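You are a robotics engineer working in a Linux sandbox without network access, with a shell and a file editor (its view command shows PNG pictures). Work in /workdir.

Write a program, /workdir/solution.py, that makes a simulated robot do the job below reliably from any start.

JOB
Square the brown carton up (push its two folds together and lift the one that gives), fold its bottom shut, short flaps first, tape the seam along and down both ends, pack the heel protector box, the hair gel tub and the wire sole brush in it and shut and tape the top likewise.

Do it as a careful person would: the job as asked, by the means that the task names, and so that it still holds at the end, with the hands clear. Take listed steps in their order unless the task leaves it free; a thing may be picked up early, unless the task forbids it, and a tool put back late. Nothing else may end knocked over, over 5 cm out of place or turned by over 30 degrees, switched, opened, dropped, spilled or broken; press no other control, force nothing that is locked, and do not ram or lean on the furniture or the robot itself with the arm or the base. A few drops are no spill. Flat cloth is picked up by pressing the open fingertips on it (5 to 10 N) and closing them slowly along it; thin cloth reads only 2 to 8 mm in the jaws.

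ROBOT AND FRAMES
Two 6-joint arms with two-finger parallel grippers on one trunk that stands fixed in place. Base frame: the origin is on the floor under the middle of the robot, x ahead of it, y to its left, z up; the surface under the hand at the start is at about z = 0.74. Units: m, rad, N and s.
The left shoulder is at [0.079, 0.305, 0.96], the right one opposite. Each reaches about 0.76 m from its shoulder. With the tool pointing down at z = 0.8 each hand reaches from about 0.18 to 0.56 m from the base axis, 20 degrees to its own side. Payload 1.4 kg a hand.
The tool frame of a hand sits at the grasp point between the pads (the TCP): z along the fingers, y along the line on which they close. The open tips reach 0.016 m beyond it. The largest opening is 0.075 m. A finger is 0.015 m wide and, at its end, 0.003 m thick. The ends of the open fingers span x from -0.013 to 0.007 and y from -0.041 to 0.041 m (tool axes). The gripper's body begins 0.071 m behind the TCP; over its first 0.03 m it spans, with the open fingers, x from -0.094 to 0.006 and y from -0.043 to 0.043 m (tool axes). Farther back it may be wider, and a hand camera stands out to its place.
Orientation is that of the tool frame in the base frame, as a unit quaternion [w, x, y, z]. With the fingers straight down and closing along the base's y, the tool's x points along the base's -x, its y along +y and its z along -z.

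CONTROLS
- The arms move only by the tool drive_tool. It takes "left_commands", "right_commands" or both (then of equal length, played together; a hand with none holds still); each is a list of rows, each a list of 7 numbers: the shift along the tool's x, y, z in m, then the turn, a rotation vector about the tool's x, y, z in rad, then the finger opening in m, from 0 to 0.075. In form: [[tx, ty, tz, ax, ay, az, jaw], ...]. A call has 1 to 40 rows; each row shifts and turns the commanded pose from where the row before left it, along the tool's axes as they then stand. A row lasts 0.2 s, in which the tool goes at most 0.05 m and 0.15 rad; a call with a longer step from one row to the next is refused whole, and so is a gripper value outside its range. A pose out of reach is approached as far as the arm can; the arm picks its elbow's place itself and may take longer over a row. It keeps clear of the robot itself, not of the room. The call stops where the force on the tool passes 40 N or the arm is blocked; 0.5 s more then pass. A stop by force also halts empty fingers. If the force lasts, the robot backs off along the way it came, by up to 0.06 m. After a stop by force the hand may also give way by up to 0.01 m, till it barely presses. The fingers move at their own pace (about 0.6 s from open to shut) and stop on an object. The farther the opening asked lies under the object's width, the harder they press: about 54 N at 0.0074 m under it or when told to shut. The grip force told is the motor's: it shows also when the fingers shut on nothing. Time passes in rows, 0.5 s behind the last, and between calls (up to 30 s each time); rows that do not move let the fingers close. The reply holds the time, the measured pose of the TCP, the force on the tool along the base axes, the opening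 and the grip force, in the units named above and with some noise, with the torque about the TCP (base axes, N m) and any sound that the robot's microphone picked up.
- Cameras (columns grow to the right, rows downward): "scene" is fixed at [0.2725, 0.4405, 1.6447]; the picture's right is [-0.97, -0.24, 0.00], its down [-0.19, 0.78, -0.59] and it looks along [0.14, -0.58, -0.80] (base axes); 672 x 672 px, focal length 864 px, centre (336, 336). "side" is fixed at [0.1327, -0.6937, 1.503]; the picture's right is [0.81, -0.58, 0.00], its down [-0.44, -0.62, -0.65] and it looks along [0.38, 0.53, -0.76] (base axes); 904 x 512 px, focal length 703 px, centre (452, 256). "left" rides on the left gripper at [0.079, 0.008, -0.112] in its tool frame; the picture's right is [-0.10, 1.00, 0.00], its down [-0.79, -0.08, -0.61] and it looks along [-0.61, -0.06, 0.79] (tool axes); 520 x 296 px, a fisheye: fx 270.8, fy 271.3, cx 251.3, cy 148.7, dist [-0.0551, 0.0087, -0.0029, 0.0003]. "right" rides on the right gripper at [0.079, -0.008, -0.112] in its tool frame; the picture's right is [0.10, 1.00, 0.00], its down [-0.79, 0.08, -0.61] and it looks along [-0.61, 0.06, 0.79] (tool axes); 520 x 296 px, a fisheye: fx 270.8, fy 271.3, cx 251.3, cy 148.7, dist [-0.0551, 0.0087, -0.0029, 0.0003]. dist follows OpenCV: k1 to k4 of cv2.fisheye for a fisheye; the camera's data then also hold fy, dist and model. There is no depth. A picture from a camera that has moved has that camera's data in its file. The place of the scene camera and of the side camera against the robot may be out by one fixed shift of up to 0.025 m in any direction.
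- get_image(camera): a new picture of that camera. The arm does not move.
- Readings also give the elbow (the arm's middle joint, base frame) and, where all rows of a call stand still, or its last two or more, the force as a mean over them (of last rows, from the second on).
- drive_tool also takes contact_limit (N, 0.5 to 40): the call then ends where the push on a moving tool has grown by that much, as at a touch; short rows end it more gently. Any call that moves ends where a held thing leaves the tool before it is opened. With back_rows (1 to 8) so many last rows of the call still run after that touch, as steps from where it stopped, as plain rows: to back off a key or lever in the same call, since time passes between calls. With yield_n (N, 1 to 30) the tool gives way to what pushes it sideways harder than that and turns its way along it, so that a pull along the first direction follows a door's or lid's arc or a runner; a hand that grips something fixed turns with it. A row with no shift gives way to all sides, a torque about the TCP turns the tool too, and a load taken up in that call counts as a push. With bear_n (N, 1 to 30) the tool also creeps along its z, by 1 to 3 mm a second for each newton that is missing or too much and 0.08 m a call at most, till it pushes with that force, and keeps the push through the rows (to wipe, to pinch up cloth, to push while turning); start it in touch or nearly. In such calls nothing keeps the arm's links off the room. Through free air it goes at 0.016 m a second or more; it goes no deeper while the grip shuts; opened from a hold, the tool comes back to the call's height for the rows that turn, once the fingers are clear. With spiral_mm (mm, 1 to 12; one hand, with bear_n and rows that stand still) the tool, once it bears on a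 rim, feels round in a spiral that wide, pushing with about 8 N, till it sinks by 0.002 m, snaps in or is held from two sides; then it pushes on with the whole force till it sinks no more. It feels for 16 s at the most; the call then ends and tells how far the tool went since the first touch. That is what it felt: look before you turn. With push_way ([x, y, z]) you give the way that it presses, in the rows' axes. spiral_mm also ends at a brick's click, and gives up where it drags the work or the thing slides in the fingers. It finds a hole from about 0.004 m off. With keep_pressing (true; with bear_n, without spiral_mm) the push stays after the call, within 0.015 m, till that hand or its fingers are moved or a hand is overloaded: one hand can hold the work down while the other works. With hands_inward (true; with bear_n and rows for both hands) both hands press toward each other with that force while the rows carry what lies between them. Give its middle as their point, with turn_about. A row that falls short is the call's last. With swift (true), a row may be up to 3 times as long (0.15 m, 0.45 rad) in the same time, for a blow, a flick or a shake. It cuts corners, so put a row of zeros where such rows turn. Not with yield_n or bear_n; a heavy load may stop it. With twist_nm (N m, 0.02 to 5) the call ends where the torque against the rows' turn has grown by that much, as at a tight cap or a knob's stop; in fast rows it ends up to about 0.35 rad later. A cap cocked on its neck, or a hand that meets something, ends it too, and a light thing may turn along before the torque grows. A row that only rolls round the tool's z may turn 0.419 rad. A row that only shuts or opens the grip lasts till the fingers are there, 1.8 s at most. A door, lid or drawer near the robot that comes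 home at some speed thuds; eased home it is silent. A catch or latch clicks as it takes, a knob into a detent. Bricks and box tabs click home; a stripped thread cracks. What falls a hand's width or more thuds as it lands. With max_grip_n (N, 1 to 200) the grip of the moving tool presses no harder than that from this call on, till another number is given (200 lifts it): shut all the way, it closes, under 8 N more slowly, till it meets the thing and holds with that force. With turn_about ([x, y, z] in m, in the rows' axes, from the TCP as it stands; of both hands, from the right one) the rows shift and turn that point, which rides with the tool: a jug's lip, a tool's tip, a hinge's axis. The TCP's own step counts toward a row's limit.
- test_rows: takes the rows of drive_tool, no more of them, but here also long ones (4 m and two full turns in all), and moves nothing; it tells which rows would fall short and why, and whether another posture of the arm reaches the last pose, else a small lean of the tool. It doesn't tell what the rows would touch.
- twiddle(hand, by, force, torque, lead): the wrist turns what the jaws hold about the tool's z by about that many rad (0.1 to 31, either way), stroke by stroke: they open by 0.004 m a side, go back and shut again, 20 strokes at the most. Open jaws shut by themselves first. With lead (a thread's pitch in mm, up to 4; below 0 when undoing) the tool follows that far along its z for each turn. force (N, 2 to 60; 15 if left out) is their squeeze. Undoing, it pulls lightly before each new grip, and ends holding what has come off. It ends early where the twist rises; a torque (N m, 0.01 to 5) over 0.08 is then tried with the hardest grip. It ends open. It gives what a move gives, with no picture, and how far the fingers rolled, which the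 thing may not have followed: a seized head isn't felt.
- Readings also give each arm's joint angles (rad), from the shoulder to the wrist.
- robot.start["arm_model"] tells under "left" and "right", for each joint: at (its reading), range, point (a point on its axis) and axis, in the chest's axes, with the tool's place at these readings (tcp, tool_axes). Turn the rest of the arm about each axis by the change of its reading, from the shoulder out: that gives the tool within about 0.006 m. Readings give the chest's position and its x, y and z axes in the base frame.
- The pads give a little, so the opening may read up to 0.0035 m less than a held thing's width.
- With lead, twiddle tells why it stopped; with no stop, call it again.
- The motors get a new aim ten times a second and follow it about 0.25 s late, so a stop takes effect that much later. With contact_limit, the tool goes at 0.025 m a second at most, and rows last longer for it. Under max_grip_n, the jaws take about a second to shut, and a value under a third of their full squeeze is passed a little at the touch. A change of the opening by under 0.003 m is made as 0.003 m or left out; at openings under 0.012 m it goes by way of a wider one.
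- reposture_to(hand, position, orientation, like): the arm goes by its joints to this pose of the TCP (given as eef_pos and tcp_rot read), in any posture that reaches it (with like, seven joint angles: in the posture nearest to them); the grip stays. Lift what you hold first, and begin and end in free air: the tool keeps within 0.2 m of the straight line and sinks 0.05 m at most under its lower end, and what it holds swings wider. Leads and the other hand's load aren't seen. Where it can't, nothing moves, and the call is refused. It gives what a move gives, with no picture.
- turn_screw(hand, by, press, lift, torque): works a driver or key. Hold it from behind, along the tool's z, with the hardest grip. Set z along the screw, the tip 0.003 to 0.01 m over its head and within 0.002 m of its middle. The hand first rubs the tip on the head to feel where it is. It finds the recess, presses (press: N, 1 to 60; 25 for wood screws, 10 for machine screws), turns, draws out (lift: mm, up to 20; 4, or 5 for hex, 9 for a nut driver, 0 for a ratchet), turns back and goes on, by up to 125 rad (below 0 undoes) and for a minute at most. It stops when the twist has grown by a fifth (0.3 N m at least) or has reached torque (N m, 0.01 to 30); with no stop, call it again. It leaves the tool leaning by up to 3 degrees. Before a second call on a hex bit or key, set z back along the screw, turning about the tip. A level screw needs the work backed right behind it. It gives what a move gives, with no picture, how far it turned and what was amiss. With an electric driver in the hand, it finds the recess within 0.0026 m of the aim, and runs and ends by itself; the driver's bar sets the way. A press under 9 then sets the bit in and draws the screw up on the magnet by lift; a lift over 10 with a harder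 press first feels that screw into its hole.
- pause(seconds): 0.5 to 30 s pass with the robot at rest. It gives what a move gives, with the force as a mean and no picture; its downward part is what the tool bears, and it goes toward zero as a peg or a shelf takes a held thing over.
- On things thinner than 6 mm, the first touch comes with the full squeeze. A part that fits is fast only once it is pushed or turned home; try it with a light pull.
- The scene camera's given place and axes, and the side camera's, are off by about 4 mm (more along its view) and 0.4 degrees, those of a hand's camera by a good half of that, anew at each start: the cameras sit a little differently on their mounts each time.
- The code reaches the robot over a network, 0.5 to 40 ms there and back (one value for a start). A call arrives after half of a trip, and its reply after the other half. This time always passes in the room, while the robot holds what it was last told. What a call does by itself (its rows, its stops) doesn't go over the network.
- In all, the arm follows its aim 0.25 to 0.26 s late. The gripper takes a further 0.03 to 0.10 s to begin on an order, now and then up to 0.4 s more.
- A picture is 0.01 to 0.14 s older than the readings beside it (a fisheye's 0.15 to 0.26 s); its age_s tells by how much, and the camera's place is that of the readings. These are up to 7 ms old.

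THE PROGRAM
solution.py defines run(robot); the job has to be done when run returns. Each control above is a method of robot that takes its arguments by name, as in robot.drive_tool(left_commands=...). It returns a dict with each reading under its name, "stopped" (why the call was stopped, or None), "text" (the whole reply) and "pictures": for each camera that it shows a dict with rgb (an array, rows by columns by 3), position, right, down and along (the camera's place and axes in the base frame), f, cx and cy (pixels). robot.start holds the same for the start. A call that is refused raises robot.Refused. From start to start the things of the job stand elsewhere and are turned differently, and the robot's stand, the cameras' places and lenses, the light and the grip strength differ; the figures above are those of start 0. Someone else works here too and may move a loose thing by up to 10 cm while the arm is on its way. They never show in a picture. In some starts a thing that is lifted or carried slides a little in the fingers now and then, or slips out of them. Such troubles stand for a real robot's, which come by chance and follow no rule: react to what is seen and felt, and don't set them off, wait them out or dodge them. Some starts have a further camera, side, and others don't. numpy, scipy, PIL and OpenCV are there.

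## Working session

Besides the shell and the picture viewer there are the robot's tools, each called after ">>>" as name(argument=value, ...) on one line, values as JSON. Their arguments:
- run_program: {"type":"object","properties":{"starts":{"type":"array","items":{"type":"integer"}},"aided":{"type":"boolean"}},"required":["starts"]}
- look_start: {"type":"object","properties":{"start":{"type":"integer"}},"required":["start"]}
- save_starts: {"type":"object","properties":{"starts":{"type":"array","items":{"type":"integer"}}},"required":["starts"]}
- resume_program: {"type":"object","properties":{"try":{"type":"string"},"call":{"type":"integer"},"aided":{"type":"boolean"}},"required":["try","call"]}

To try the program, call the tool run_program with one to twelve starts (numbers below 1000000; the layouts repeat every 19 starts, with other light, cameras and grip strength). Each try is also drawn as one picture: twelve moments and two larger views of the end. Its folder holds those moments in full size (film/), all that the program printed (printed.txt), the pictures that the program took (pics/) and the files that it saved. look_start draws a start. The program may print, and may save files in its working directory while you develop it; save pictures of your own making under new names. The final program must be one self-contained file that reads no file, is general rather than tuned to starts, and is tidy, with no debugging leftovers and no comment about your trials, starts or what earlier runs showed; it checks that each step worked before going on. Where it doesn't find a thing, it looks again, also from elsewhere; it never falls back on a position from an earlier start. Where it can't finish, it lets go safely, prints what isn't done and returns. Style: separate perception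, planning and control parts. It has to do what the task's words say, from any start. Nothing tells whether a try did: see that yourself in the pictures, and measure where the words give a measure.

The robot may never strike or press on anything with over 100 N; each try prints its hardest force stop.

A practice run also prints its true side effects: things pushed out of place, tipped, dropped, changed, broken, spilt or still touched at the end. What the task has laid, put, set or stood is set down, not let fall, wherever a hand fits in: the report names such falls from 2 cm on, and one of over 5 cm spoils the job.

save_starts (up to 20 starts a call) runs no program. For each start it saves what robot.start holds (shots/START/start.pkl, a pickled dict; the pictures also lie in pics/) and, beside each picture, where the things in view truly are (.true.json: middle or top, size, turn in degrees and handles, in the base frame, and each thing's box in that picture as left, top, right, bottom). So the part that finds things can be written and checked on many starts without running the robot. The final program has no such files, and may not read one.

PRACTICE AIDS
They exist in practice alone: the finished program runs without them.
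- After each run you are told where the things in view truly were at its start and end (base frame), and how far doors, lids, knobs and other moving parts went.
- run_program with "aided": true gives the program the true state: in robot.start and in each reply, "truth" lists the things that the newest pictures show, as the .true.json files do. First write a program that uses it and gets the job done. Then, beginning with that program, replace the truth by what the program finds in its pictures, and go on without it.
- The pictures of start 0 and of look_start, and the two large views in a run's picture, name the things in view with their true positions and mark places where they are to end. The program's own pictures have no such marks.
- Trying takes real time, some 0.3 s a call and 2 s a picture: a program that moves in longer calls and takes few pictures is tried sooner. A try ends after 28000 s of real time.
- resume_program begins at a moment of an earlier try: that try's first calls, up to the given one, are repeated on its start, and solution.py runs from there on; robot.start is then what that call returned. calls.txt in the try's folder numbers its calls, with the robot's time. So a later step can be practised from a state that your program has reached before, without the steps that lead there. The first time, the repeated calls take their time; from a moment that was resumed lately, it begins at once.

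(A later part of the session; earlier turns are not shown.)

```bash
cd /workdir && cat src/b9_plans.py
```

```text
# =============================================================================
# Planning: how to hold the hand
# =============================================================================

def spread_turns():
    """Tool axes spread evenly over all ways in which the fingers point down or level."""
    out = []
    for slant in np.arange(0, 100, 9) * DEG:
        for heading in np.linspace(0, 2 * math.pi, max(1, round(36 * math.sin(slant))), endpoint=False):
            lean = rot(vec(math.sin(heading), -math.cos(heading), 0) * slant)
            out += [lean @ hand(roll) for roll in np.arange(-180, 180, 15) * DEG]
    return np.array(out)


TURNS = spread_turns()
TIP = vec(-0.003, 0, 0.016)  # the middle of the ends of the fingers
OPEN, SHUT, PINCH_JAW = 0.075, 0.0, 0.05
ALL = object()


def turns_about(y, slants=np.arange(-90, 91, 5) * DEG):
    """Tool axes for fingers that close along a level line, either way round."""
    return np.concatenate([rot(np.outer(slants, y)) @ axes(-Z, y * sign) for sign in (1, -1)])


def touching(point, normal, turns, jaw=0.0):
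    """Tool poses whose fingertips just touch a face over one of its points."""
    proud = np.abs(normal @ turns)[..., :2] @ vec(0.007, jaw / 2 + 0.003)
    return pose(point + proud[..., None] * normal - turns @ TIP, turns)


class Stage:
    """One moment of a move: the poses to choose from, the push to exert and what stands round the arm."""

    def __init__(self, poses, space, push=np.zeros(3)):
        self.poses, self.space, self.push = poses, space, push


def choose(arm, stages, jaw, cost=0.0, least=0.0):
    """The pick among the stages' poses that leaves most reach and room, as a path; None where there is none."""
    margin = np.min([arm.kin.margin(s.poses) for s in stages], 0)
    able = np.flatnonzero((margin > 0.05) & np.isfinite(cost))
    if not len(able):
        return None
    margin = np.min([arm.margin(s.poses[able], s.push) for s in stages], 0)
    score = np.where(margin > 0.05, 3 * np.minimum(margin, 0.3), -np.inf) - np.broadcast_to(cost, len(stages[0].poses))[able]
    order = np.argsort(-score)[:2000]
    able, score, held = able[order], score[order], arm.held(jaw)
    room = np.min([s.space.room(arm.body.balls(arm.kin.joints(s.poses[able]), held)) for s in stages], 0)
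    score = np.where(room >= least, score + 75 * np.minimum(room, 0.02), -np.inf)
    best = int(score.argmax())
    arm.note = (round(float(margin[order][best]), 2), round(float(room[best]), 4), round(float(room.max()), 4))
    return [(s.poses[able[best]], s.push) for s in stages] if np.isfinite(score[best]) else None


def around(blocks, carton=None, touched=(), balls=None):
    """The blocks, the trunk, the table and the carton as obstacles; fingertips may touch the table and the panels named."""
    panels = carton.panels() if carton else {}
    touched = panels if touched is ALL else touched
    return Obstacles([*blocks, *TRUNK, *(b for k, b in panels.items() if k not in touched)], balls,
                     [TABLE_TOP, *(panels[k] for k in touched)])


def clearance(carton, blocks):
    """How far the carton's panels stay from the blocks."""
    grid = np.array([(x, 0, z) for x in (-1, -0.5, 0, 0.5, 1) for z in (-1, 0, 1)])
    points = np.vstack([apply(panel.frame, grid * panel.half) for panel in carton.panels().values()])
    return Obstacles(blocks).distances(np.column_stack([points, np.zeros(len(points))])).min() if blocks else np.inf


def each(choices, turns):
    """Every one of the choices with every one of the turns, as two arrays of equal length."""
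    choices = np.asarray(choices, float)
    return np.repeat(choices, len(turns), 0), np.tile(turns, (len(choices), 1, 1))


def balls_along(arm, path, jaw):
    return [arm.balls(T, jaw) for T, _ in path]


# =============================================================================
# Planning: squaring the carton and moving it
# =============================================================================

SQUEEZES = np.array([(2, 8), (3, 16), (5, 20), (9, 20), (14, 20), (20, 18), (28, 16), (38, 14), (50, 11), (65, 9), (80, 8),
                     (92, 6), (102, 3)]) * (DEG, 1)  # opening of the sleeve, and the push between its folds
OVERBEND = np.array([105, 115, 125, 135, 141]) * DEG


def plan_slide(left, right, sheet, goal, blocks):
    """Paths for two fingertips that press on the flat carton and drag it to another place."""
    spots = np.array([(x, 0.007, z) for x in (-0.13, -0.065, 0, 0.065, 0.13) for z in (-0.085, 0, 0.085)])
    places = [sheet.moved(blend(sheet.frame, goal.frame, s)) for s in np.linspace(0, 1, 5)]
    paths, pivot = {}, None
    for arm, outward in ((left, Y), (right, -Y)):
        spot, turns = each(spots, TURNS[TURNS[:, 2, 2] < -0.6][::3])
        cost = 1.0 + turns[:, 2, 2] - 4 * (spot @ (sheet.frame[:3, :3] + goal.frame[:3, :3]).T) @ outward
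        if pivot is not None:
            cost = np.where(np.linalg.norm(spot - pivot, axis=1) > 0.16, cost, np.inf)
        others = balls_along(left, paths[left], SHUT) if paths else [None] * 9
        moments = [(places[0], 0.035, 0), (places[0], 0, 0), *((c, 0, 8) for c in places), (goal, 0, 0), (goal, 0.035, 0)]
        paths[arm] = choose(arm, [Stage(touching(apply(c.frame, spot) + Z * h, Z, turns), around(blocks, c, ALL, balls), -Z * push)
                                  for (c, h, push), balls in zip(moments, others)], SHUT, cost, 0.004)
        if paths[arm] is None:
            return None
        pivot = apply(inverse(sheet.frame), apply(paths[arm][1][0], TIP))
    return paths


def plan_squeeze(left, right, sheet, blocks, gauge, lean):
    """Paths that push the folds together: the left fingertip stays on the table and the right one lifts its fold.

    A fold gives only if it is pushed at the height of its crease. Both hands lean outward with one finger on the table,
    so that the edge of the other finger is at that height; gauge is the opening of the right hand for this. The right
    one goes on alone till the sleeve is bent so far over that it springs back to square, and then lets it come up.
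    """
    u = sheet.frame[:3, 0]
    v = np.cross(Z, u)
    near_fold = vec(*sheet.foot[:2], TABLE + Carton.CARD) - u * Carton.LENGTH / 2
    yaws, signs = np.tile(np.arange(-24, 25, 4) * DEG, 2), np.repeat([1, -1], 13)

    def wall(opening):
        return u * math.cos(opening) + Z * math.sin(opening)

    def diagonal(opening):
        return u * Carton.LENGTH + wall(opening) * Carton.WIDTH

    def stage(edge, slant, jaw, opening, push):
        turns = rot(np.outer(yaws, Z)) @ rot(v * slant) @ axes(-Z, np.outer(signs, u))
        to_edge = TIP - np.sign(slant) * np.outer(signs, Y) * (jaw / 2 + 0.003)
        back = np.sign(slant) * np.outer(0.007 * np.abs(np.sin(yaws)), u)
        sleeve = Carton.lying(*sheet.foot, math.pi / 2 - opening)
        return Stage(pose(edge + back - (turns @ to_edge[..., None])[..., 0], turns), around(blocks, sleeve, ALL), push)

    def far_stage(opening, push, offset=0.0):
        slant = np.interp(opening, (50 * DEG, 135 * DEG), (35 * DEG, 12 * DEG))
        return stage(near_fold + diagonal(opening) + offset, slant, gauge, opening, push)

    flat = SQUEEZES[0, 0]
    stages = [stage(near_fold + Z * h - u * 0.016, -lean, SHUT, flat, -Z * push) for h, push in ((0.04, 0), (0, 3))]
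    stages += [stage(near_fold, -lean, SHUT, min(a, 85 * DEG), unit(diagonal(a)) @ u * u * push - Z * 3) for a, push in SQUEEZES]
    near = choose(left, stages, SHUT, np.abs(yaws))
    stages = [far_stage(flat, -Z * push, Z * h + u * 0.016) for h, push in ((0.04, 0), (0, 3))]
    stages += [far_stage(a, -unit(diagonal(a)) * push - Z * 3 * (a == flat)) for a, push in SQUEEZES]
    stages += [far_stage(a, -wall(a) * 6 + np.cross(wall(a), v) * 4.5) for a in OVERBEND]
    stages += [far_stage(a * DEG, -wall(a * DEG) * push, Z * h) for a, push, h in ((120, 3, 0), (100, 1, 0.003), (85, 0, 0.01))]
    far = choose(right, stages, gauge, np.abs(yaws))
    return None if near is None or far is None else {left: near, right: far}


def pinches(offsets):
    """Ways to pinch a flap over its free edge, in the flap's frame, and how far along the edge each of them is."""
    slants = np.arange(-75, 76, 5) * DEG
    inward = np.outer(np.sin(slants), X) - np.outer(np.cos(slants), Z)
    along, turns = each(offsets, np.concatenate([axes(inward, Y), axes(inward, -Y)]))
    return along, pose(np.outer(along, X) + vec(0, Carton.CARD / 2, 0.048), turns)


def plan_carry(arm, carton, goal, blocks, balls):
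    """A path for a hand that pinches a long flap at the +z end, lifts the carton, turns it and sets it down.

    The hand cannot be held level near the table, so it bends the flap of a lying carton up a little as it takes it.
    """
    lying = carton.frame[2, 2] < 0.5
    level = TABLE + 0.15 if lying else carton.frame[2, 3] + 0.02
    lifted = [shifted(T, Z * (level - T[2, 3])) for T in (carton.frame, goal)]
    places = [*(blend(*lifted, s) for s in np.linspace(0.2 * lying, 1, 7)), shifted(goal, -Z * 0.003)]
    if min(clearance(carton.moved(T), blocks) for T in places) < 0.008:
        return None
    along, pinch = pinches(np.arange(-0.06, 0.061, 0.02))
    bend = -18 * DEG * lying
    moments = [(carton.frame, bend, 0.055), (carton.frame, bend, 0), *((T, 0, 0) for T in places), (places[-1], 0, 0.055)]
    for side in (FAR,) if lying else (FAR, NEAR):
        stages = []
        for T, angle, back in moments:
            there = carton.moved(T)
            solid = [panel for key, panel in there.panels().items() if key != (side, 1)]
            grip = there.flap(side, 1, there.flaps[1][side] + angle) @ pinch @ pose(-Z * back)
            stages.append(Stage(grip, around(blocks + solid, balls=balls)))
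        path = choose(arm, stages, PINCH_JAW, 6 * np.abs(along) + 0.5 * np.abs(pinch[:, 0, 2]), 0.002)
        if path:
            return path
    return None


# =============================================================================
# Planning: shutting the flaps
# =============================================================================

SHORTS_IN = {LEFT: 90 * DEG, RIGHT: 90 * DEG}
BRACING = 42 * DEG  # from this angle on a short flap keeps the sleeve square
CREASE_JAW = 0.064


def plan_roll(arm, carton, side, blocks):
    """A path for fingers that pinch a long flap at its left end, turn it in about its hinge and let it come back.

    They point nearly along the hinge, or the broad side of the hand would meet the opposite flap.
    """
    along = np.sign(carton.flap(side, 1)[:3, 0] @ carton.frame[:3, 0])
    slants = np.arange(65, 111, 2.5) * DEG
    inward = np.outer(np.sin(slants), X * along) - np.outer(np.cos(slants), Z)
    pinch = pose((-along * 0.083, Carton.CARD / 2, 0.044), np.concatenate([axes(inward, Y), axes(inward, -Y)]))
    back = pinch @ pose(-Z * 0.05)
    first = carton.flaps[1][side]
    moments = [(first, back, 0), (first, pinch, 0), (first, pinch, 5)]
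    moments += [(a, pinch, 7) for a in np.linspace(first, 82 * DEG, 6)[1:]]
    moments += [(66 * DEG, pinch, 4), (42 * DEG, pinch, 0), (42 * DEG, back, 0)]
    stages = []
    for angle, grip, push in moments:
        state = carton.folded({**SHORTS_IN, side: angle})
        solid = [panel for key, panel in state.panels().items() if key not in ((side, 1), (side, 0), (LEFT, 1), (LEFT, 0))]
        stages.append(Stage(state.flap(side, 1) @ grip, around(blocks + solid), -Z * push))
    return choose(arm, stages, 0.01, 2 * np.tile(np.abs(slants - 85 * DEG), 2), 0.004)


def plan_brace(arm, carton, blocks):
    """A path for fingers that pinch the right flap and turn it part way in, where it keeps the sleeve square.

    The hand slants far to the near side, to leave room for the other one.
    """
    _, pinch = pinches([0.025 * np.sign(carton.flap(RIGHT, 1)[:3, 0] @ carton.frame[:3, 1])])
    square = Carton(carton.frame, 0.0, carton.flaps)
    first = carton.flaps[1][RIGHT]
    moments = [(carton, first, 0.05, 0), (carton, first, 0, 0), (square, first, 0, 2),
               *((square, a, 0, 2) for a in np.linspace(first, max(first, BRACING), 4)[1:]),
               *((square, max(first, 15 * DEG), *rest) for rest in ((0, 4), (0, 0), (0.05, 0)))]
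    stages = []
    for state, angle, back, push in moments:
        solid = [panel for key, panel in state.panels().items() if key != (RIGHT, 1)]
        stages.append(Stage(state.flap(RIGHT, 1, angle) @ shifted(pinch, Z * back), around(blocks + solid), -Z * push))
    return choose(arm, stages, 0.02, 10 * np.abs(stages[2].poses[:, :3, 2] @ carton.frame[:3, 1] - 0.8))


def plan_crease(arm, carton, side, blocks, early, late):
    """A path for open fingers that fold a short flap in and then pinch it against its wall, so that it stays down.

    One finger leads the flap and the other ends up outside the wall. The balls of the other arm are given for the time
    till the flap is level and for the time after.
    """
    wall, f = carton.wall(side), carton.frame[:3, 1]
    out = wall[:3, 1]
    turns = np.array([rot(out * pitch) @ rot(np.cross(Z, out) * lean) @ axes(-Z, out * sign) for sign in (1, -1)
                      for pitch in np.arange(-50, 51, 5) * DEG for lean in np.arange(5, 26, 5) * DEG])
    aside, turns = each(np.arange(-0.02, 0.031, 0.01), turns)
    inward = -turns[:, :, 1] * np.sign(turns[:, :, 1] @ out)[:, None]

    def stage(angle, point, finger, balls):
        state = carton.folded({side: angle})
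        poses = pose(point + np.outer(aside, f) - inward * finger - turns @ TIP, turns)
        return Stage(poses, around(blocks, state, [(side, 1)], balls))

    angles = np.linspace(min(carton.flaps[1][side], 90 * DEG), 90 * DEG, 6)
    stages = [stage(a, apply(carton.flap(side, 1, a), (0, Carton.CARD + off, 0.05)), CREASE_JAW / 2 + 0.004, early)
              for a, off in zip([angles[0], *angles], [0.016] + [0] * 6)]
    for angle, depth in ((110, 0.025), (130, 0.046), (130, -0.08)):
        stages.append(stage(angle * DEG, apply(wall, (0, -0.011, Carton.HINGE[0] - depth)), 0.0, late))
    stages.insert(0, Stage(shifted(stages[0].poses, Z * 0.03 + out * 0.01), stages[0].space))
    return choose(arm, stages, CREASE_JAW, 10 * np.abs(aside) + 2 * np.abs(inward[:, 2] - 0.25))


def plan_tuck(arm, carton, blocks, early, late):
    """A path for a fingertip that folds the right flap in and keeps it down while the near flap is turned over it.

    The balls of the other arm are given for the time before and the time after the short flap is down.
    """
    aside, turns = each((0.015, 0.025), TURNS[TURNS[:, 2, 2] < -0.6])

    def stage(angle, off, near, balls):
        state = carton.folded({RIGHT: angle, NEAR: near})
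        flap = state.flap(RIGHT, 1)
        share = np.clip(angle / (80 * DEG), 0, 1)
        point = apply(flap, (0, Carton.CARD + off, 0.047)) + np.outer(share * aside, carton.frame[:3, 1])
        return Stage(touching(point, flap[:3, 1], turns), around(blocks, state, [(RIGHT, 1)], balls))

    angles = np.linspace(min(carton.flaps[1][RIGHT], 80 * DEG), 102 * DEG, 7)
    stages = [stage(a, off, 0, early) for a, off in zip([angles[0], *angles], [0.018] + [0] * 7)]
    stages += [stage(angles[-1], 0, near * DEG, late) for near in (45, 80)]
    stages.append(Stage(shifted(stages[-1].poses, Z * 0.08), stages[-1].space))
    stages.insert(0, Stage(shifted(stages[0].poses, Z * 0.03 + carton.frame[:3, 0] * 0.01), stages[0].space))
    facing = -turns[:, :, 2] @ carton.flap(RIGHT, 1, angles[0])[:3, 1]
    return choose(arm, stages, SHUT, np.where(facing > 0.05, 1 + turns[:, 2, 2], np.inf), 0.002)


CLAMPING = [(0.055, OPEN), (0.03, OPEN), (0.02, 0.07), (0.012, 0.055), (0.006, 0.04), (0, 0.03), (-0.003, 0.03)]


def plan_clamp(arm, carton, blocks):
    """A path for open fingers that come down on both long flaps and draw together as these shut."""
    u, f = carton.frame[:3, 0], carton.frame[:3, 1]
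    turns = turns_about(f)
    shut = around(blocks, carton.folded(dict.fromkeys(range(4), 90 * DEG)), ALL)
    seam = apply(carton.frame, (-0.05, 0, Carton.HINGE[1] + Carton.CARD))
    stages = [Stage(touching(seam + Z * height, Z, turns), shut) for height, _ in CLAMPING]
    stages.append(Stage(stages[-1].poses, shut, -Z * 14))
    path = choose(arm, stages, 0.06, 2 * np.abs(turns[:, :, 2] @ u - 0.65))
    return path and path[:-1]


# =============================================================================
# Planning: taping
# =============================================================================

_END, _TOP = Carton.LENGTH / 2 + Carton.CARD + Gun.RADIUS, Carton.HINGE[1] + Carton.CARD + Gun.RADIUS
# The roller's x and z on the carton, the gun's tilt in degrees, and its push along x and downward.
UP_AND_ON = [(_END + 0.03, 0, 0, 0, 0), (_END, 0, 0, 0, 0), *((_END - 0.005, z, 0, -5, 0) for z in (0, 0.02, 0.04)),
             (_END - 0.005, _TOP - 0.005, 0, -2, 0), (0.095, _TOP + 0.002, 5, 0, 0), (0.07, _TOP, 8, 0, 0),
             (0.06, _TOP, 10, 0, 4), *((x, _TOP, 12, 0, 8) for x in (0.05, 0.03, 0.01))]
ALONG = [(x, _TOP, tilt, 0, 8) for x, tilt in ((-0.015, 22), (-0.04, 33), (-0.06, 44), (-0.08, 55))]
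OVER = [(-0.097, _TOP, 58, 0, 5), (-0.115, _TOP - 0.002, 60, 0, 1), (-_END - 0.01, 0.04, 62, 0, 0), (-_END - 0.006, 0.022, 62, 0, 0)]
DOWN = [(-_END, z, 62, 5, 0) for z in (0.022, 0.011, 0)]
CUTTING = [(-_END, 0, tilt, 2, 0) for tilt in (52, 44, 36, 28, 20)]


def plan_taping(carton, hold, moments):
    """The path of the hand for some moments of the taping; hold is the gun's frame in the hand's."""
    u = carton.frame[:3, 0]
    path = []
    for x, z, tilt, along, down in moments:
        turn = rot(np.cross(u, Z) * tilt * DEG) @ np.column_stack([-Z, u, np.cross(u, Z)])
        path.append((pose(apply(carton.frame, (x, 0, z)) - turn @ Gun.ROLLER, turn) @ inverse(hold), u * along - Z * down))
    return path


def plan_steady(arm, carton, blocks, balls):
    """A path for a fingertip that presses the shut carton on the table, beside the tape."""
    spot, turns = each([(x, y, Carton.HINGE[1] + Carton.CARD) for x in (-0.03, 0, 0.03, 0.06) for y in (0, 0.035)], TURNS[::2])
    space = around(blocks, carton, ALL, balls)
    stages = [Stage(touching(apply(carton.frame, spot) + Z * h, Z, turns), space, -Z * push) for h, push in ((0.03, 0), (0, 0), (0, 13))]
    return choose(arm, stages, SHUT, 1.5 * (1 + turns[:, 2, 2]), 0.004)


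# =============================================================================
# Planning: taking things and setting them down
# =============================================================================

def plan_transfer(arm, grips, start, goal, spaces, jaw, cost=0.0, least=0.002):
    """A path that takes a thing by one of the grips, lifts it, sets it down at the goal and leaves it."""
    back = grips @ pose(-Z * 0.07)
    poses = [start @ back, start @ grips, shifted(start @ grips, Z * 0.04),
             shifted(goal @ grips, Z * 0.04), goal @ grips, goal @ back]
    return choose(arm, [Stage(T, spaces[i // 3]) for i, T in enumerate(poses)], jaw, cost, least)


CLASP, CLASP_JAW = 7.0, 0.04


def plan_tipping(left, right, carton, goal, blocks):
    """Paths for two hands that clasp the carton by its end walls, lift it, turn it on its side and set it down."""
    lifted = [shifted(T, Z * (TABLE + 0.14 - T[2, 3])) for T in (carton.frame, goal)]
    places = [carton.frame, *(blend(*lifted, s) for s in np.linspace(0, 1, 7)), shifted(goal, -Z * 0.004)]
    if min(clearance(carton.moved(T), blocks) for T in places) < 0.008:
        return None
    moments = [(places[0], 0.025, 0), (places[0], 0, 0), *((T, 0, CLASP) for T in places), (places[-1], 0, 0), (goal, 0.025, 0)]
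    paths = {}
    for arm, side in ((left, LEFT), (right, RIGHT)):
        wall = inverse(carton.frame) @ carton.wall(side)
        out = wall[:3, 1]
        turns = np.array([rot(out * roll) @ axes(-out, Z) @ rot(Y * tilt)
                          for roll in np.arange(0, 360, 10) * DEG for tilt in np.arange(-60, 61, 6) * DEG])
        grips = touching(apply(wall, Y * Carton.CARD), out, turns, CLASP_JAW)
        stages = [Stage(T @ shifted(grips, out * off), around(blocks, carton.moved(T), [(side, 0)]), -T[:3, :3] @ out * push)
                  for T, off, push in moments]
        paths[arm] = choose(arm, stages, CLASP_JAW, np.abs(turns[:, 2, 1]), 0.002)
        if paths[arm] is None:
            return None
    return paths
```

```bash
cd /workdir && cat src/c_control.py src/b1_things.py
```

```text
# =============================================================================
# Control
# =============================================================================

ROW_TIME, MAX_ROWS = 0.2, 40
SIDES = ("left", "right")
STIFFNESS = vec(80, 80, 80, 10, 10, 10)  # N m per rad, from the shoulder to the wrist
LEVERS = vec(0.5, 0.5, 0.35, 0.25, 0.19, 0.06)  # about how far the fingertips are from each joint's axis
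FINGERTIP = vec(0, 0, 0.016)
NO_FORCE = np.zeros(3)
MAX_STRAIN = 0.114  # an arm that trails its command by much more counts as blocked


class Trouble(Exception):
    """A step that did not work."""


class Arm:
    """One arm: its model, its last reading, the pose aimed at and the pose that it was told for that."""

    def __init__(self, side, reading, model):
        self.side = side
        self.kin = Kinematics(model[side], np.array(reading["chest position"]))
        self.body = Body(self.kin)
        self.read(reading)
        self.aim, self.told, self.adrift = self.pose.copy(), self.pose.copy(), False
        self.push = NO_FORCE  # the force that the working point of the tool is to exert
        self.carry()
        self.trim = np.zeros(6)  # what is added to the joints against friction and unforeseen loads
        self.jaw = OPEN if self.width > OPEN - 0.003 else self.width

    def read(self, reading):
        w, x, y, z = reading[self.side + "_tcp_rot"]
        self.pose = pose(reading[self.side + "_eef_pos"], Rotation.from_quat([x, y, z, w]).as_matrix())
        self.force = np.array(reading.get(self.side + "_mean force", reading[self.side + "_ft_force"]))
        self.moment = np.array(reading[self.side + "_moment"])
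        self.width = reading[self.side + "_grip_width"]
        self.q = np.array(reading[self.side + "_joint angles"])[[0, 1, 3, 4, 5, 6]]

    def carry(self, cargo=np.zeros((0, 4)), weight=0.0, weight_at=np.zeros(3)):
        """Note what the hand holds: its balls, its weight and where that acts."""
        self.cargo, self.weight, self.weight_at, self.point = cargo, weight, weight_at, FINGERTIP

    def halt(self):
        """After a stop the robot holds the arm about where it is; just where is not known."""
        self.aim, self.told, self.push = self.pose.copy(), self.pose.copy(), NO_FORCE
        self.trim, self.adrift = np.zeros(6), True

    @property
    def lag(self):
        """From where the working point is to where it is aimed, leaving out the way in which it pushes."""
        lag = apply(self.aim, self.point) - apply(self.pose, self.point)
        return lag - self.push * (self.push @ lag) / max(self.push @ self.push, 1e-9)

    def give(self, T, push):
        """The posture at a pose, and how far its soft joints give way under the load and the push."""
        q = self.kin.joints(T)
        torque = sum((force[..., None, :] @ self.kin.jacobian(q, apply(T, point))[..., :3, :])[..., 0, :]
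                     for point, force in ((self.point, push), (self.weight_at, Z * self.weight)))
        return q, torque / STIFFNESS

    def loaded(self, T, push):
        """The pose to tell so that the soft arm stands at T while it bears its load and pushes."""
        q, give = self.give(T, push)
        behind = (T if gap(T, self.pose)[0] < 0.04 else self.aim)[:3, 3] - self.pose[:3, 3]
        for share in np.arange(1.0, 0.0, -0.04):
            told = self.kin.forward(q + share * (give + self.trim)) @ inverse(self.kin.forward(q)) @ T
            if np.linalg.norm(told[:3, 3] - T[:3, 3] + behind) < MAX_STRAIN:
                break
        return told

    def retrim(self, most, gain=0.8):
        """Make up for what the arm trails behind its aim, with about so many newtons at most."""
        limit = most * LEVERS / STIFFNESS
        wanted = shifted(self.aim, apply(self.pose, self.point) + self.lag - apply(self.aim, self.point))
        self.trim = np.clip(self.trim + gain * (self.kin.joints(wanted) - self.kin.joints(self.pose)), -limit, limit)

    def margin(self, T, push=NO_FORCE):
        """How far (rad) the arm stays from its limits at a pose, and at the pose that it is told for that."""
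        q, give = self.give(T, push)
        return np.minimum(self.kin.margin(T), self.kin.slack(q + give))

    def held(self, jaw=None):
        """The balls that ride on the tool: its cargo, then the hand."""
        return np.vstack([self.cargo, self.body.hand(max(self.jaw, self.width) if jaw is None else jaw)])

    def balls(self, T=None, jaw=None):
        """The room that the arm takes from the other one."""
        return guarded(self.body.balls(self.kin.joints(self.aim if T is None else T), self.held(jaw)))


class Rig:
    """The robot, driven by tool poses in the base frame. A stage is a pose, or a pose and a push."""

    def __init__(self, robot, model=None):
        self.robot = robot
        self.left, self.right = self.arms = [Arm(s, robot.start, model or robot.start["arm_model"]) for s in SIDES]
        self.reply = robot.start

    def note(self, reply):
        self.reply = reply
        for arm in self.arms:
            arm.read(reply)
        return reply

    def follow(self, paths, jaws=None, speed=0.15, spin=0.6, **options):
        """Lead the arms through their lists of stages, in step. Returns why it stopped early, or None."""
        jaws = jaws or {}
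        arms = [a for a in self.arms if a in paths or a in jaws]
        steps = {a: [(a.aim, a.push, a.told)] for a in arms}
        for i in range(max([len(p) for p in paths.values()] + [1])):
            goals = {}
            for a in arms:
                stage = paths[a][min(i, len(paths[a]) - 1)] if a in paths else (a.aim, a.push)
                aim, push = stage if isinstance(stage, tuple) else (stage, NO_FORCE)
                goals[a] = (aim, push, a.loaded(aim, push) if a in paths else a.told)
            gaps = [gap(steps[a][-1][2], goals[a][2]) for a in arms]
            count = max(1, *(math.ceil(max(d / speed, r / spin) / ROW_TIME - 1e-6) for d, r in gaps))
            for a in arms:
                start, goal = steps[a][-1], goals[a]
                steps[a] += [(blend(start[0], goal[0], s), (1 - s) * start[1] + s * goal[1], blend(start[2], goal[2], s))
                             for s in np.arange(1, count + 1) / count]
        for a in arms:
            a.jaw = float(np.clip(jaws.get(a, a.jaw), SHUT, OPEN))
        for first in range(0, len(steps[arms[0]]) - 1, MAX_ROWS):
            parts = {a: steps[a][first:first + MAX_ROWS + 1] for a in arms}
            rows = {a.side + "_commands": [self._row(A[2], B[2], a.jaw) for A, B in zip(p, p[1:])]
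                    for a, p in parts.items()}
            reply = self.note(self.robot.drive_tool(**rows, **options))
            stopped = reply["stopped"] or ("out of reach" if "out of reach" in reply["text"] else None)
            if stopped:
                for a in self.arms if reply["stopped"] else arms:
                    a.halt()
                return stopped
            for a in arms:
                a.aim, a.push, a.told = parts[a][-1]
        return None

    @staticmethod
    def _row(A, B, jaw):
        step = inverse(A) @ B
        return [float(v) for v in (*step[:3, 3], *rotvec(step[:3, :3]), jaw)]

    def move(self, arm, *path, jaw=None, **options):
        return self.follow({arm: list(path)}, {} if jaw is None else {arm: jaw}, **options)

    def other(self, arm):
        return self.right if arm is self.left else self.left

    def travel(self, arm, goal, blocks, jaw=None, speed=0.24):
        """Take an arm through free air to a pose, round the blocks and the other arm."""
        arm.trim = np.zeros(6)
        if arm.adrift:
            self.reposture(arm, arm.pose)
        held = arm.held(None if jaw is None else max(jaw, arm.width))
        route = find_route(arm.body, held, Obstacles(blocks, self.other(arm).balls()),
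                           arm.kin.joints(arm.aim), arm.kin.joints(goal))
        if route is None:
            raise Trouble("the %s arm has no free way" % arm.side)
        path = []
        for a, b in zip(route, route[1:]):
            count = max(1, math.ceil(np.abs(b - a).max() / 0.02))
            path += [arm.kin.forward(a + (b - a) * k / count) for k in range(1, count + 1)]
        rows = [arm.aim]
        for T, ahead in zip(path, path[1:]):
            far, turn = gap(rows[-1], ahead)
            if max(far / speed, turn / 0.7) > 0.9 * ROW_TIME:
                rows.append(T)
        stopped = self.move(arm, *rows[1:], goal, jaw=jaw, speed=speed, spin=0.7)
        if stopped:
            raise Trouble("the %s arm was stopped on its way: %s" % (arm.side, stopped))

    def reposture(self, arm, goal):
        """Go to a pose by the joints; this also ties the robot's commanded pose to the one on record."""
        told = arm.loaded(goal, NO_FORCE)
        x, y, z, w = Rotation.from_matrix(told[:3, :3]).as_quat()
        self.note(self.robot.reposture_to(hand=arm.side, position=told[:3, 3].tolist(), orientation=[w, x, y, z],
                                          like=np.insert(arm.q, 2, 0.0).tolist()))
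        arm.aim, arm.push, arm.told, arm.adrift = goal, NO_FORCE, told, False

    def creep(self, paths, most=10.0, jaws=None, near=0.005, tries=3, speed=0.06, **options):
        """Lead the arms through their stages, catching up at each, so that they keep to the way against resistance."""
        for i in range(max(len(p) for p in paths.values())):
            lags = dict.fromkeys(paths, np.inf)
            for _ in range(tries):
                stopped = self.follow({a: [p[min(i, len(p) - 1)]] for a, p in paths.items()},
                                      {a: j[i] for a, j in (jaws or {}).items()}, speed=speed, **options)
                if stopped:
                    return stopped
                for a in paths:
                    stuck = np.linalg.norm(a.lag) > max(0.7 * lags[a], 0.01)
                    a.retrim(most, 2.0 if stuck else 0.8)
                    lags[a] = np.linalg.norm(a.lag)
                if max(lags.values()) < near:
                    break
        return None

    def settle(self, arm, rounds=2):
        """Take out what the soft arm trails behind its aim in free air."""
        for _ in range(rounds):
            if max(np.multiply(gap(arm.pose, arm.aim), (1, 0.1))) < 0.002:
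                break
            arm.retrim(8.0)
            self.move(arm, arm.aim)

    def grip(self, arm, jaw, **options):
        return self.follow({}, {arm: jaw}, **options)

    def rest(self, seconds=0.5):
        self.note(self.robot.pause(seconds=seconds))


TABLE = 0.74
RIGHT, FAR, LEFT, NEAR = range(4)


class Block:
    """A box that the arms keep clear of."""

    def __init__(self, frame, size):
        self.frame, self.half = frame, np.asarray(size, float) / 2


TABLE_TOP = Block(pose((0.73, 0, TABLE - 0.05)), (1.0, 2.4, 0.1))
TRUNK = [Block(pose((-0.115, 0, 0.58)), (0.6, 1.0, 0.6)), Block(pose((-0.1, 0, 1.2)), (0.2, 0.08, 1.0))]


class Carton:
    """The carton: origin in its middle, x along the long walls, z from the bottom to the top.

    Sides 0 to 3 face +x, +y, -x and -y. The ends are -1 (bottom) and 1 (top). The skew is how far the short walls
    are from square, and a flap's angle counts inward from the plane of its wall.
    """

    LENGTH, WIDTH, CARD, FLAP = 0.2, 0.13, 0.0036, 0.066
    HINGE = (0.0443, 0.0482)  # from the middle to the flaps of a short and of a long wall

    def __init__(self, frame, skew=0.0, flaps=None):
        self.frame, self.skew = frame, skew
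        self.flaps = {end: np.zeros(4) if flaps is None else np.array(flaps[end], float) for end in (-1, 1)}

    def moved(self, frame):
        return Carton(frame, self.skew, self.flaps)

    def folded(self, angles):
        """The same carton with some of the flaps at its +z end, by side, at other angles."""
        other = self.moved(self.frame)
        for side, angle in angles.items():
            other.flaps[1][side] = angle
        return other

    @classmethod
    def lying(cls, x, y, yaw, skew=0.0):
        """The carton on its near wall, whose middle is at x and y, with the +z end to the right of its x."""
        turn = rot(Z * yaw) @ rot(X * math.pi / 2)
        middle = vec(math.sin(skew), math.cos(skew), 0) * cls.WIDTH / 2 + Y * cls.CARD
        return cls(pose(vec(x, y, TABLE) + turn @ middle, turn), skew)

    def standing(self, x, y, yaw):
        """The same carton stood on its -z end."""
        shut = self.flaps[-1][FAR] > 45 * DEG
        return self.moved(pose((x, y, TABLE + self.HINGE[1] + (self.CARD if shut else self.FLAP)), rot(Z * yaw)))

    def flipped(self):
        """The same carton with the names of its two ends exchanged."""
        flaps = {end: self.flaps[-end][[RIGHT, NEAR, LEFT, FAR]] for end in (-1, 1)}
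        return Carton(self.frame @ pose(R=rot(X * math.pi)), -self.skew, flaps)

    def reversed(self):
        """The same carton with the names of its opposite sides exchanged."""
        return Carton(self.frame @ pose(R=rot(Z * math.pi)), self.skew, {end: np.roll(self.flaps[end], 2) for end in (-1, 1)})

    @property
    def foot(self):
        """Of a lying carton: x, y and yaw of the wall that it lies on."""
        return (*self.wall(NEAR)[:2, 3], yaw_of(self.frame))

    def span(self, side):
        return self.LENGTH if side % 2 else self.WIDTH

    def wall(self, side, end=1):
        """A wall's frame: origin in the middle of its inner face, y outward, z toward that end."""
        sin, cos = math.sin(self.skew), math.cos(self.skew)
        sign = 1 if side < 2 else -1
        middle, out = (vec(sin, cos, 0) * self.WIDTH / 2, Y) if side % 2 else (X * self.LENGTH / 2, vec(cos, -sin, 0))
        return self.frame @ pose(sign * middle, axes(Z * end, sign * out))

    def flap(self, side, end, angle=None):
        """A flap's frame: origin in the middle of its hinge, y outward, z toward its free edge."""
        angle = self.flaps[end][side] if angle is None else angle
        return self.wall(side, end) @ pose(Z * self.HINGE[side % 2], rot(X * angle))

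    def panels(self):
        """The walls (side, 0) and the flaps (side, end) as blocks."""
        out = {}
        for side in range(4):
            out[side, 0] = Block(self.wall(side) @ pose(Y * self.CARD / 2),
                                 (self.span(side), self.CARD, 2 * self.HINGE[side % 2]))
            for end in (-1, 1):
                out[side, end] = Block(self.flap(side, end) @ pose((0, self.CARD / 2, self.FLAP / 2)),
                                       (self.span(side) - 0.005, self.CARD, self.FLAP))
        return out


class Gun:
    """The tape gun as it lies on its side: origin in its middle, x to its nose, z up. It tapes toward its -y."""

    LEVEL, WEIGHT, HEAVY_AT = TABLE + 0.029, 3.6, vec(0.015, 0, 0)
    ROLLER, RADIUS, HANDLE = vec(0.1415, -0.0505, 0), 0.012, 0.022
    BALLS = np.array([(x, -0.0177, 0, 0.015) for x in (-0.145, -0.12, -0.095, -0.07)]
                     + [(0.034 + 0.032 * math.cos(a), 0.008 + 0.032 * math.sin(a), 0, 0.029) for a in np.arange(8) * math.pi / 4]
                     + [(0.1, -0.035, 0, 0.028), (0.135, -0.045, 0, 0.026), (-0.02, -0.01, -0.007, 0.022)])
    # The hand can take it in the first ways where it lies, but can tape with it only in the last.
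    CARRYING = np.array([pose((-0.062, -0.0177, 0), hand(0, pitch * DEG)) for pitch in (0, 10, 20, 30)])
    TAPING = pose([(-0.048, -0.0177, -0.002)], rot(-Y * 15 * DEG) @ hand(math.pi))

    @classmethod
    def lying(cls, x, y, yaw):
        return pose((x, y, cls.LEVEL), rot(Z * yaw))

    @staticmethod
    def blocks(frame):
        return [Block(frame @ pose(middle), size) for middle, size in (((-0.09, -0.0177, -0.007), (0.13, 0.024, 0.044)),
                                                                       ((0.034, 0.008, 0), (0.11, 0.11, 0.058)),
                                                                       ((0.11, -0.035, 0), (0.09, 0.056, 0.058)))]
```

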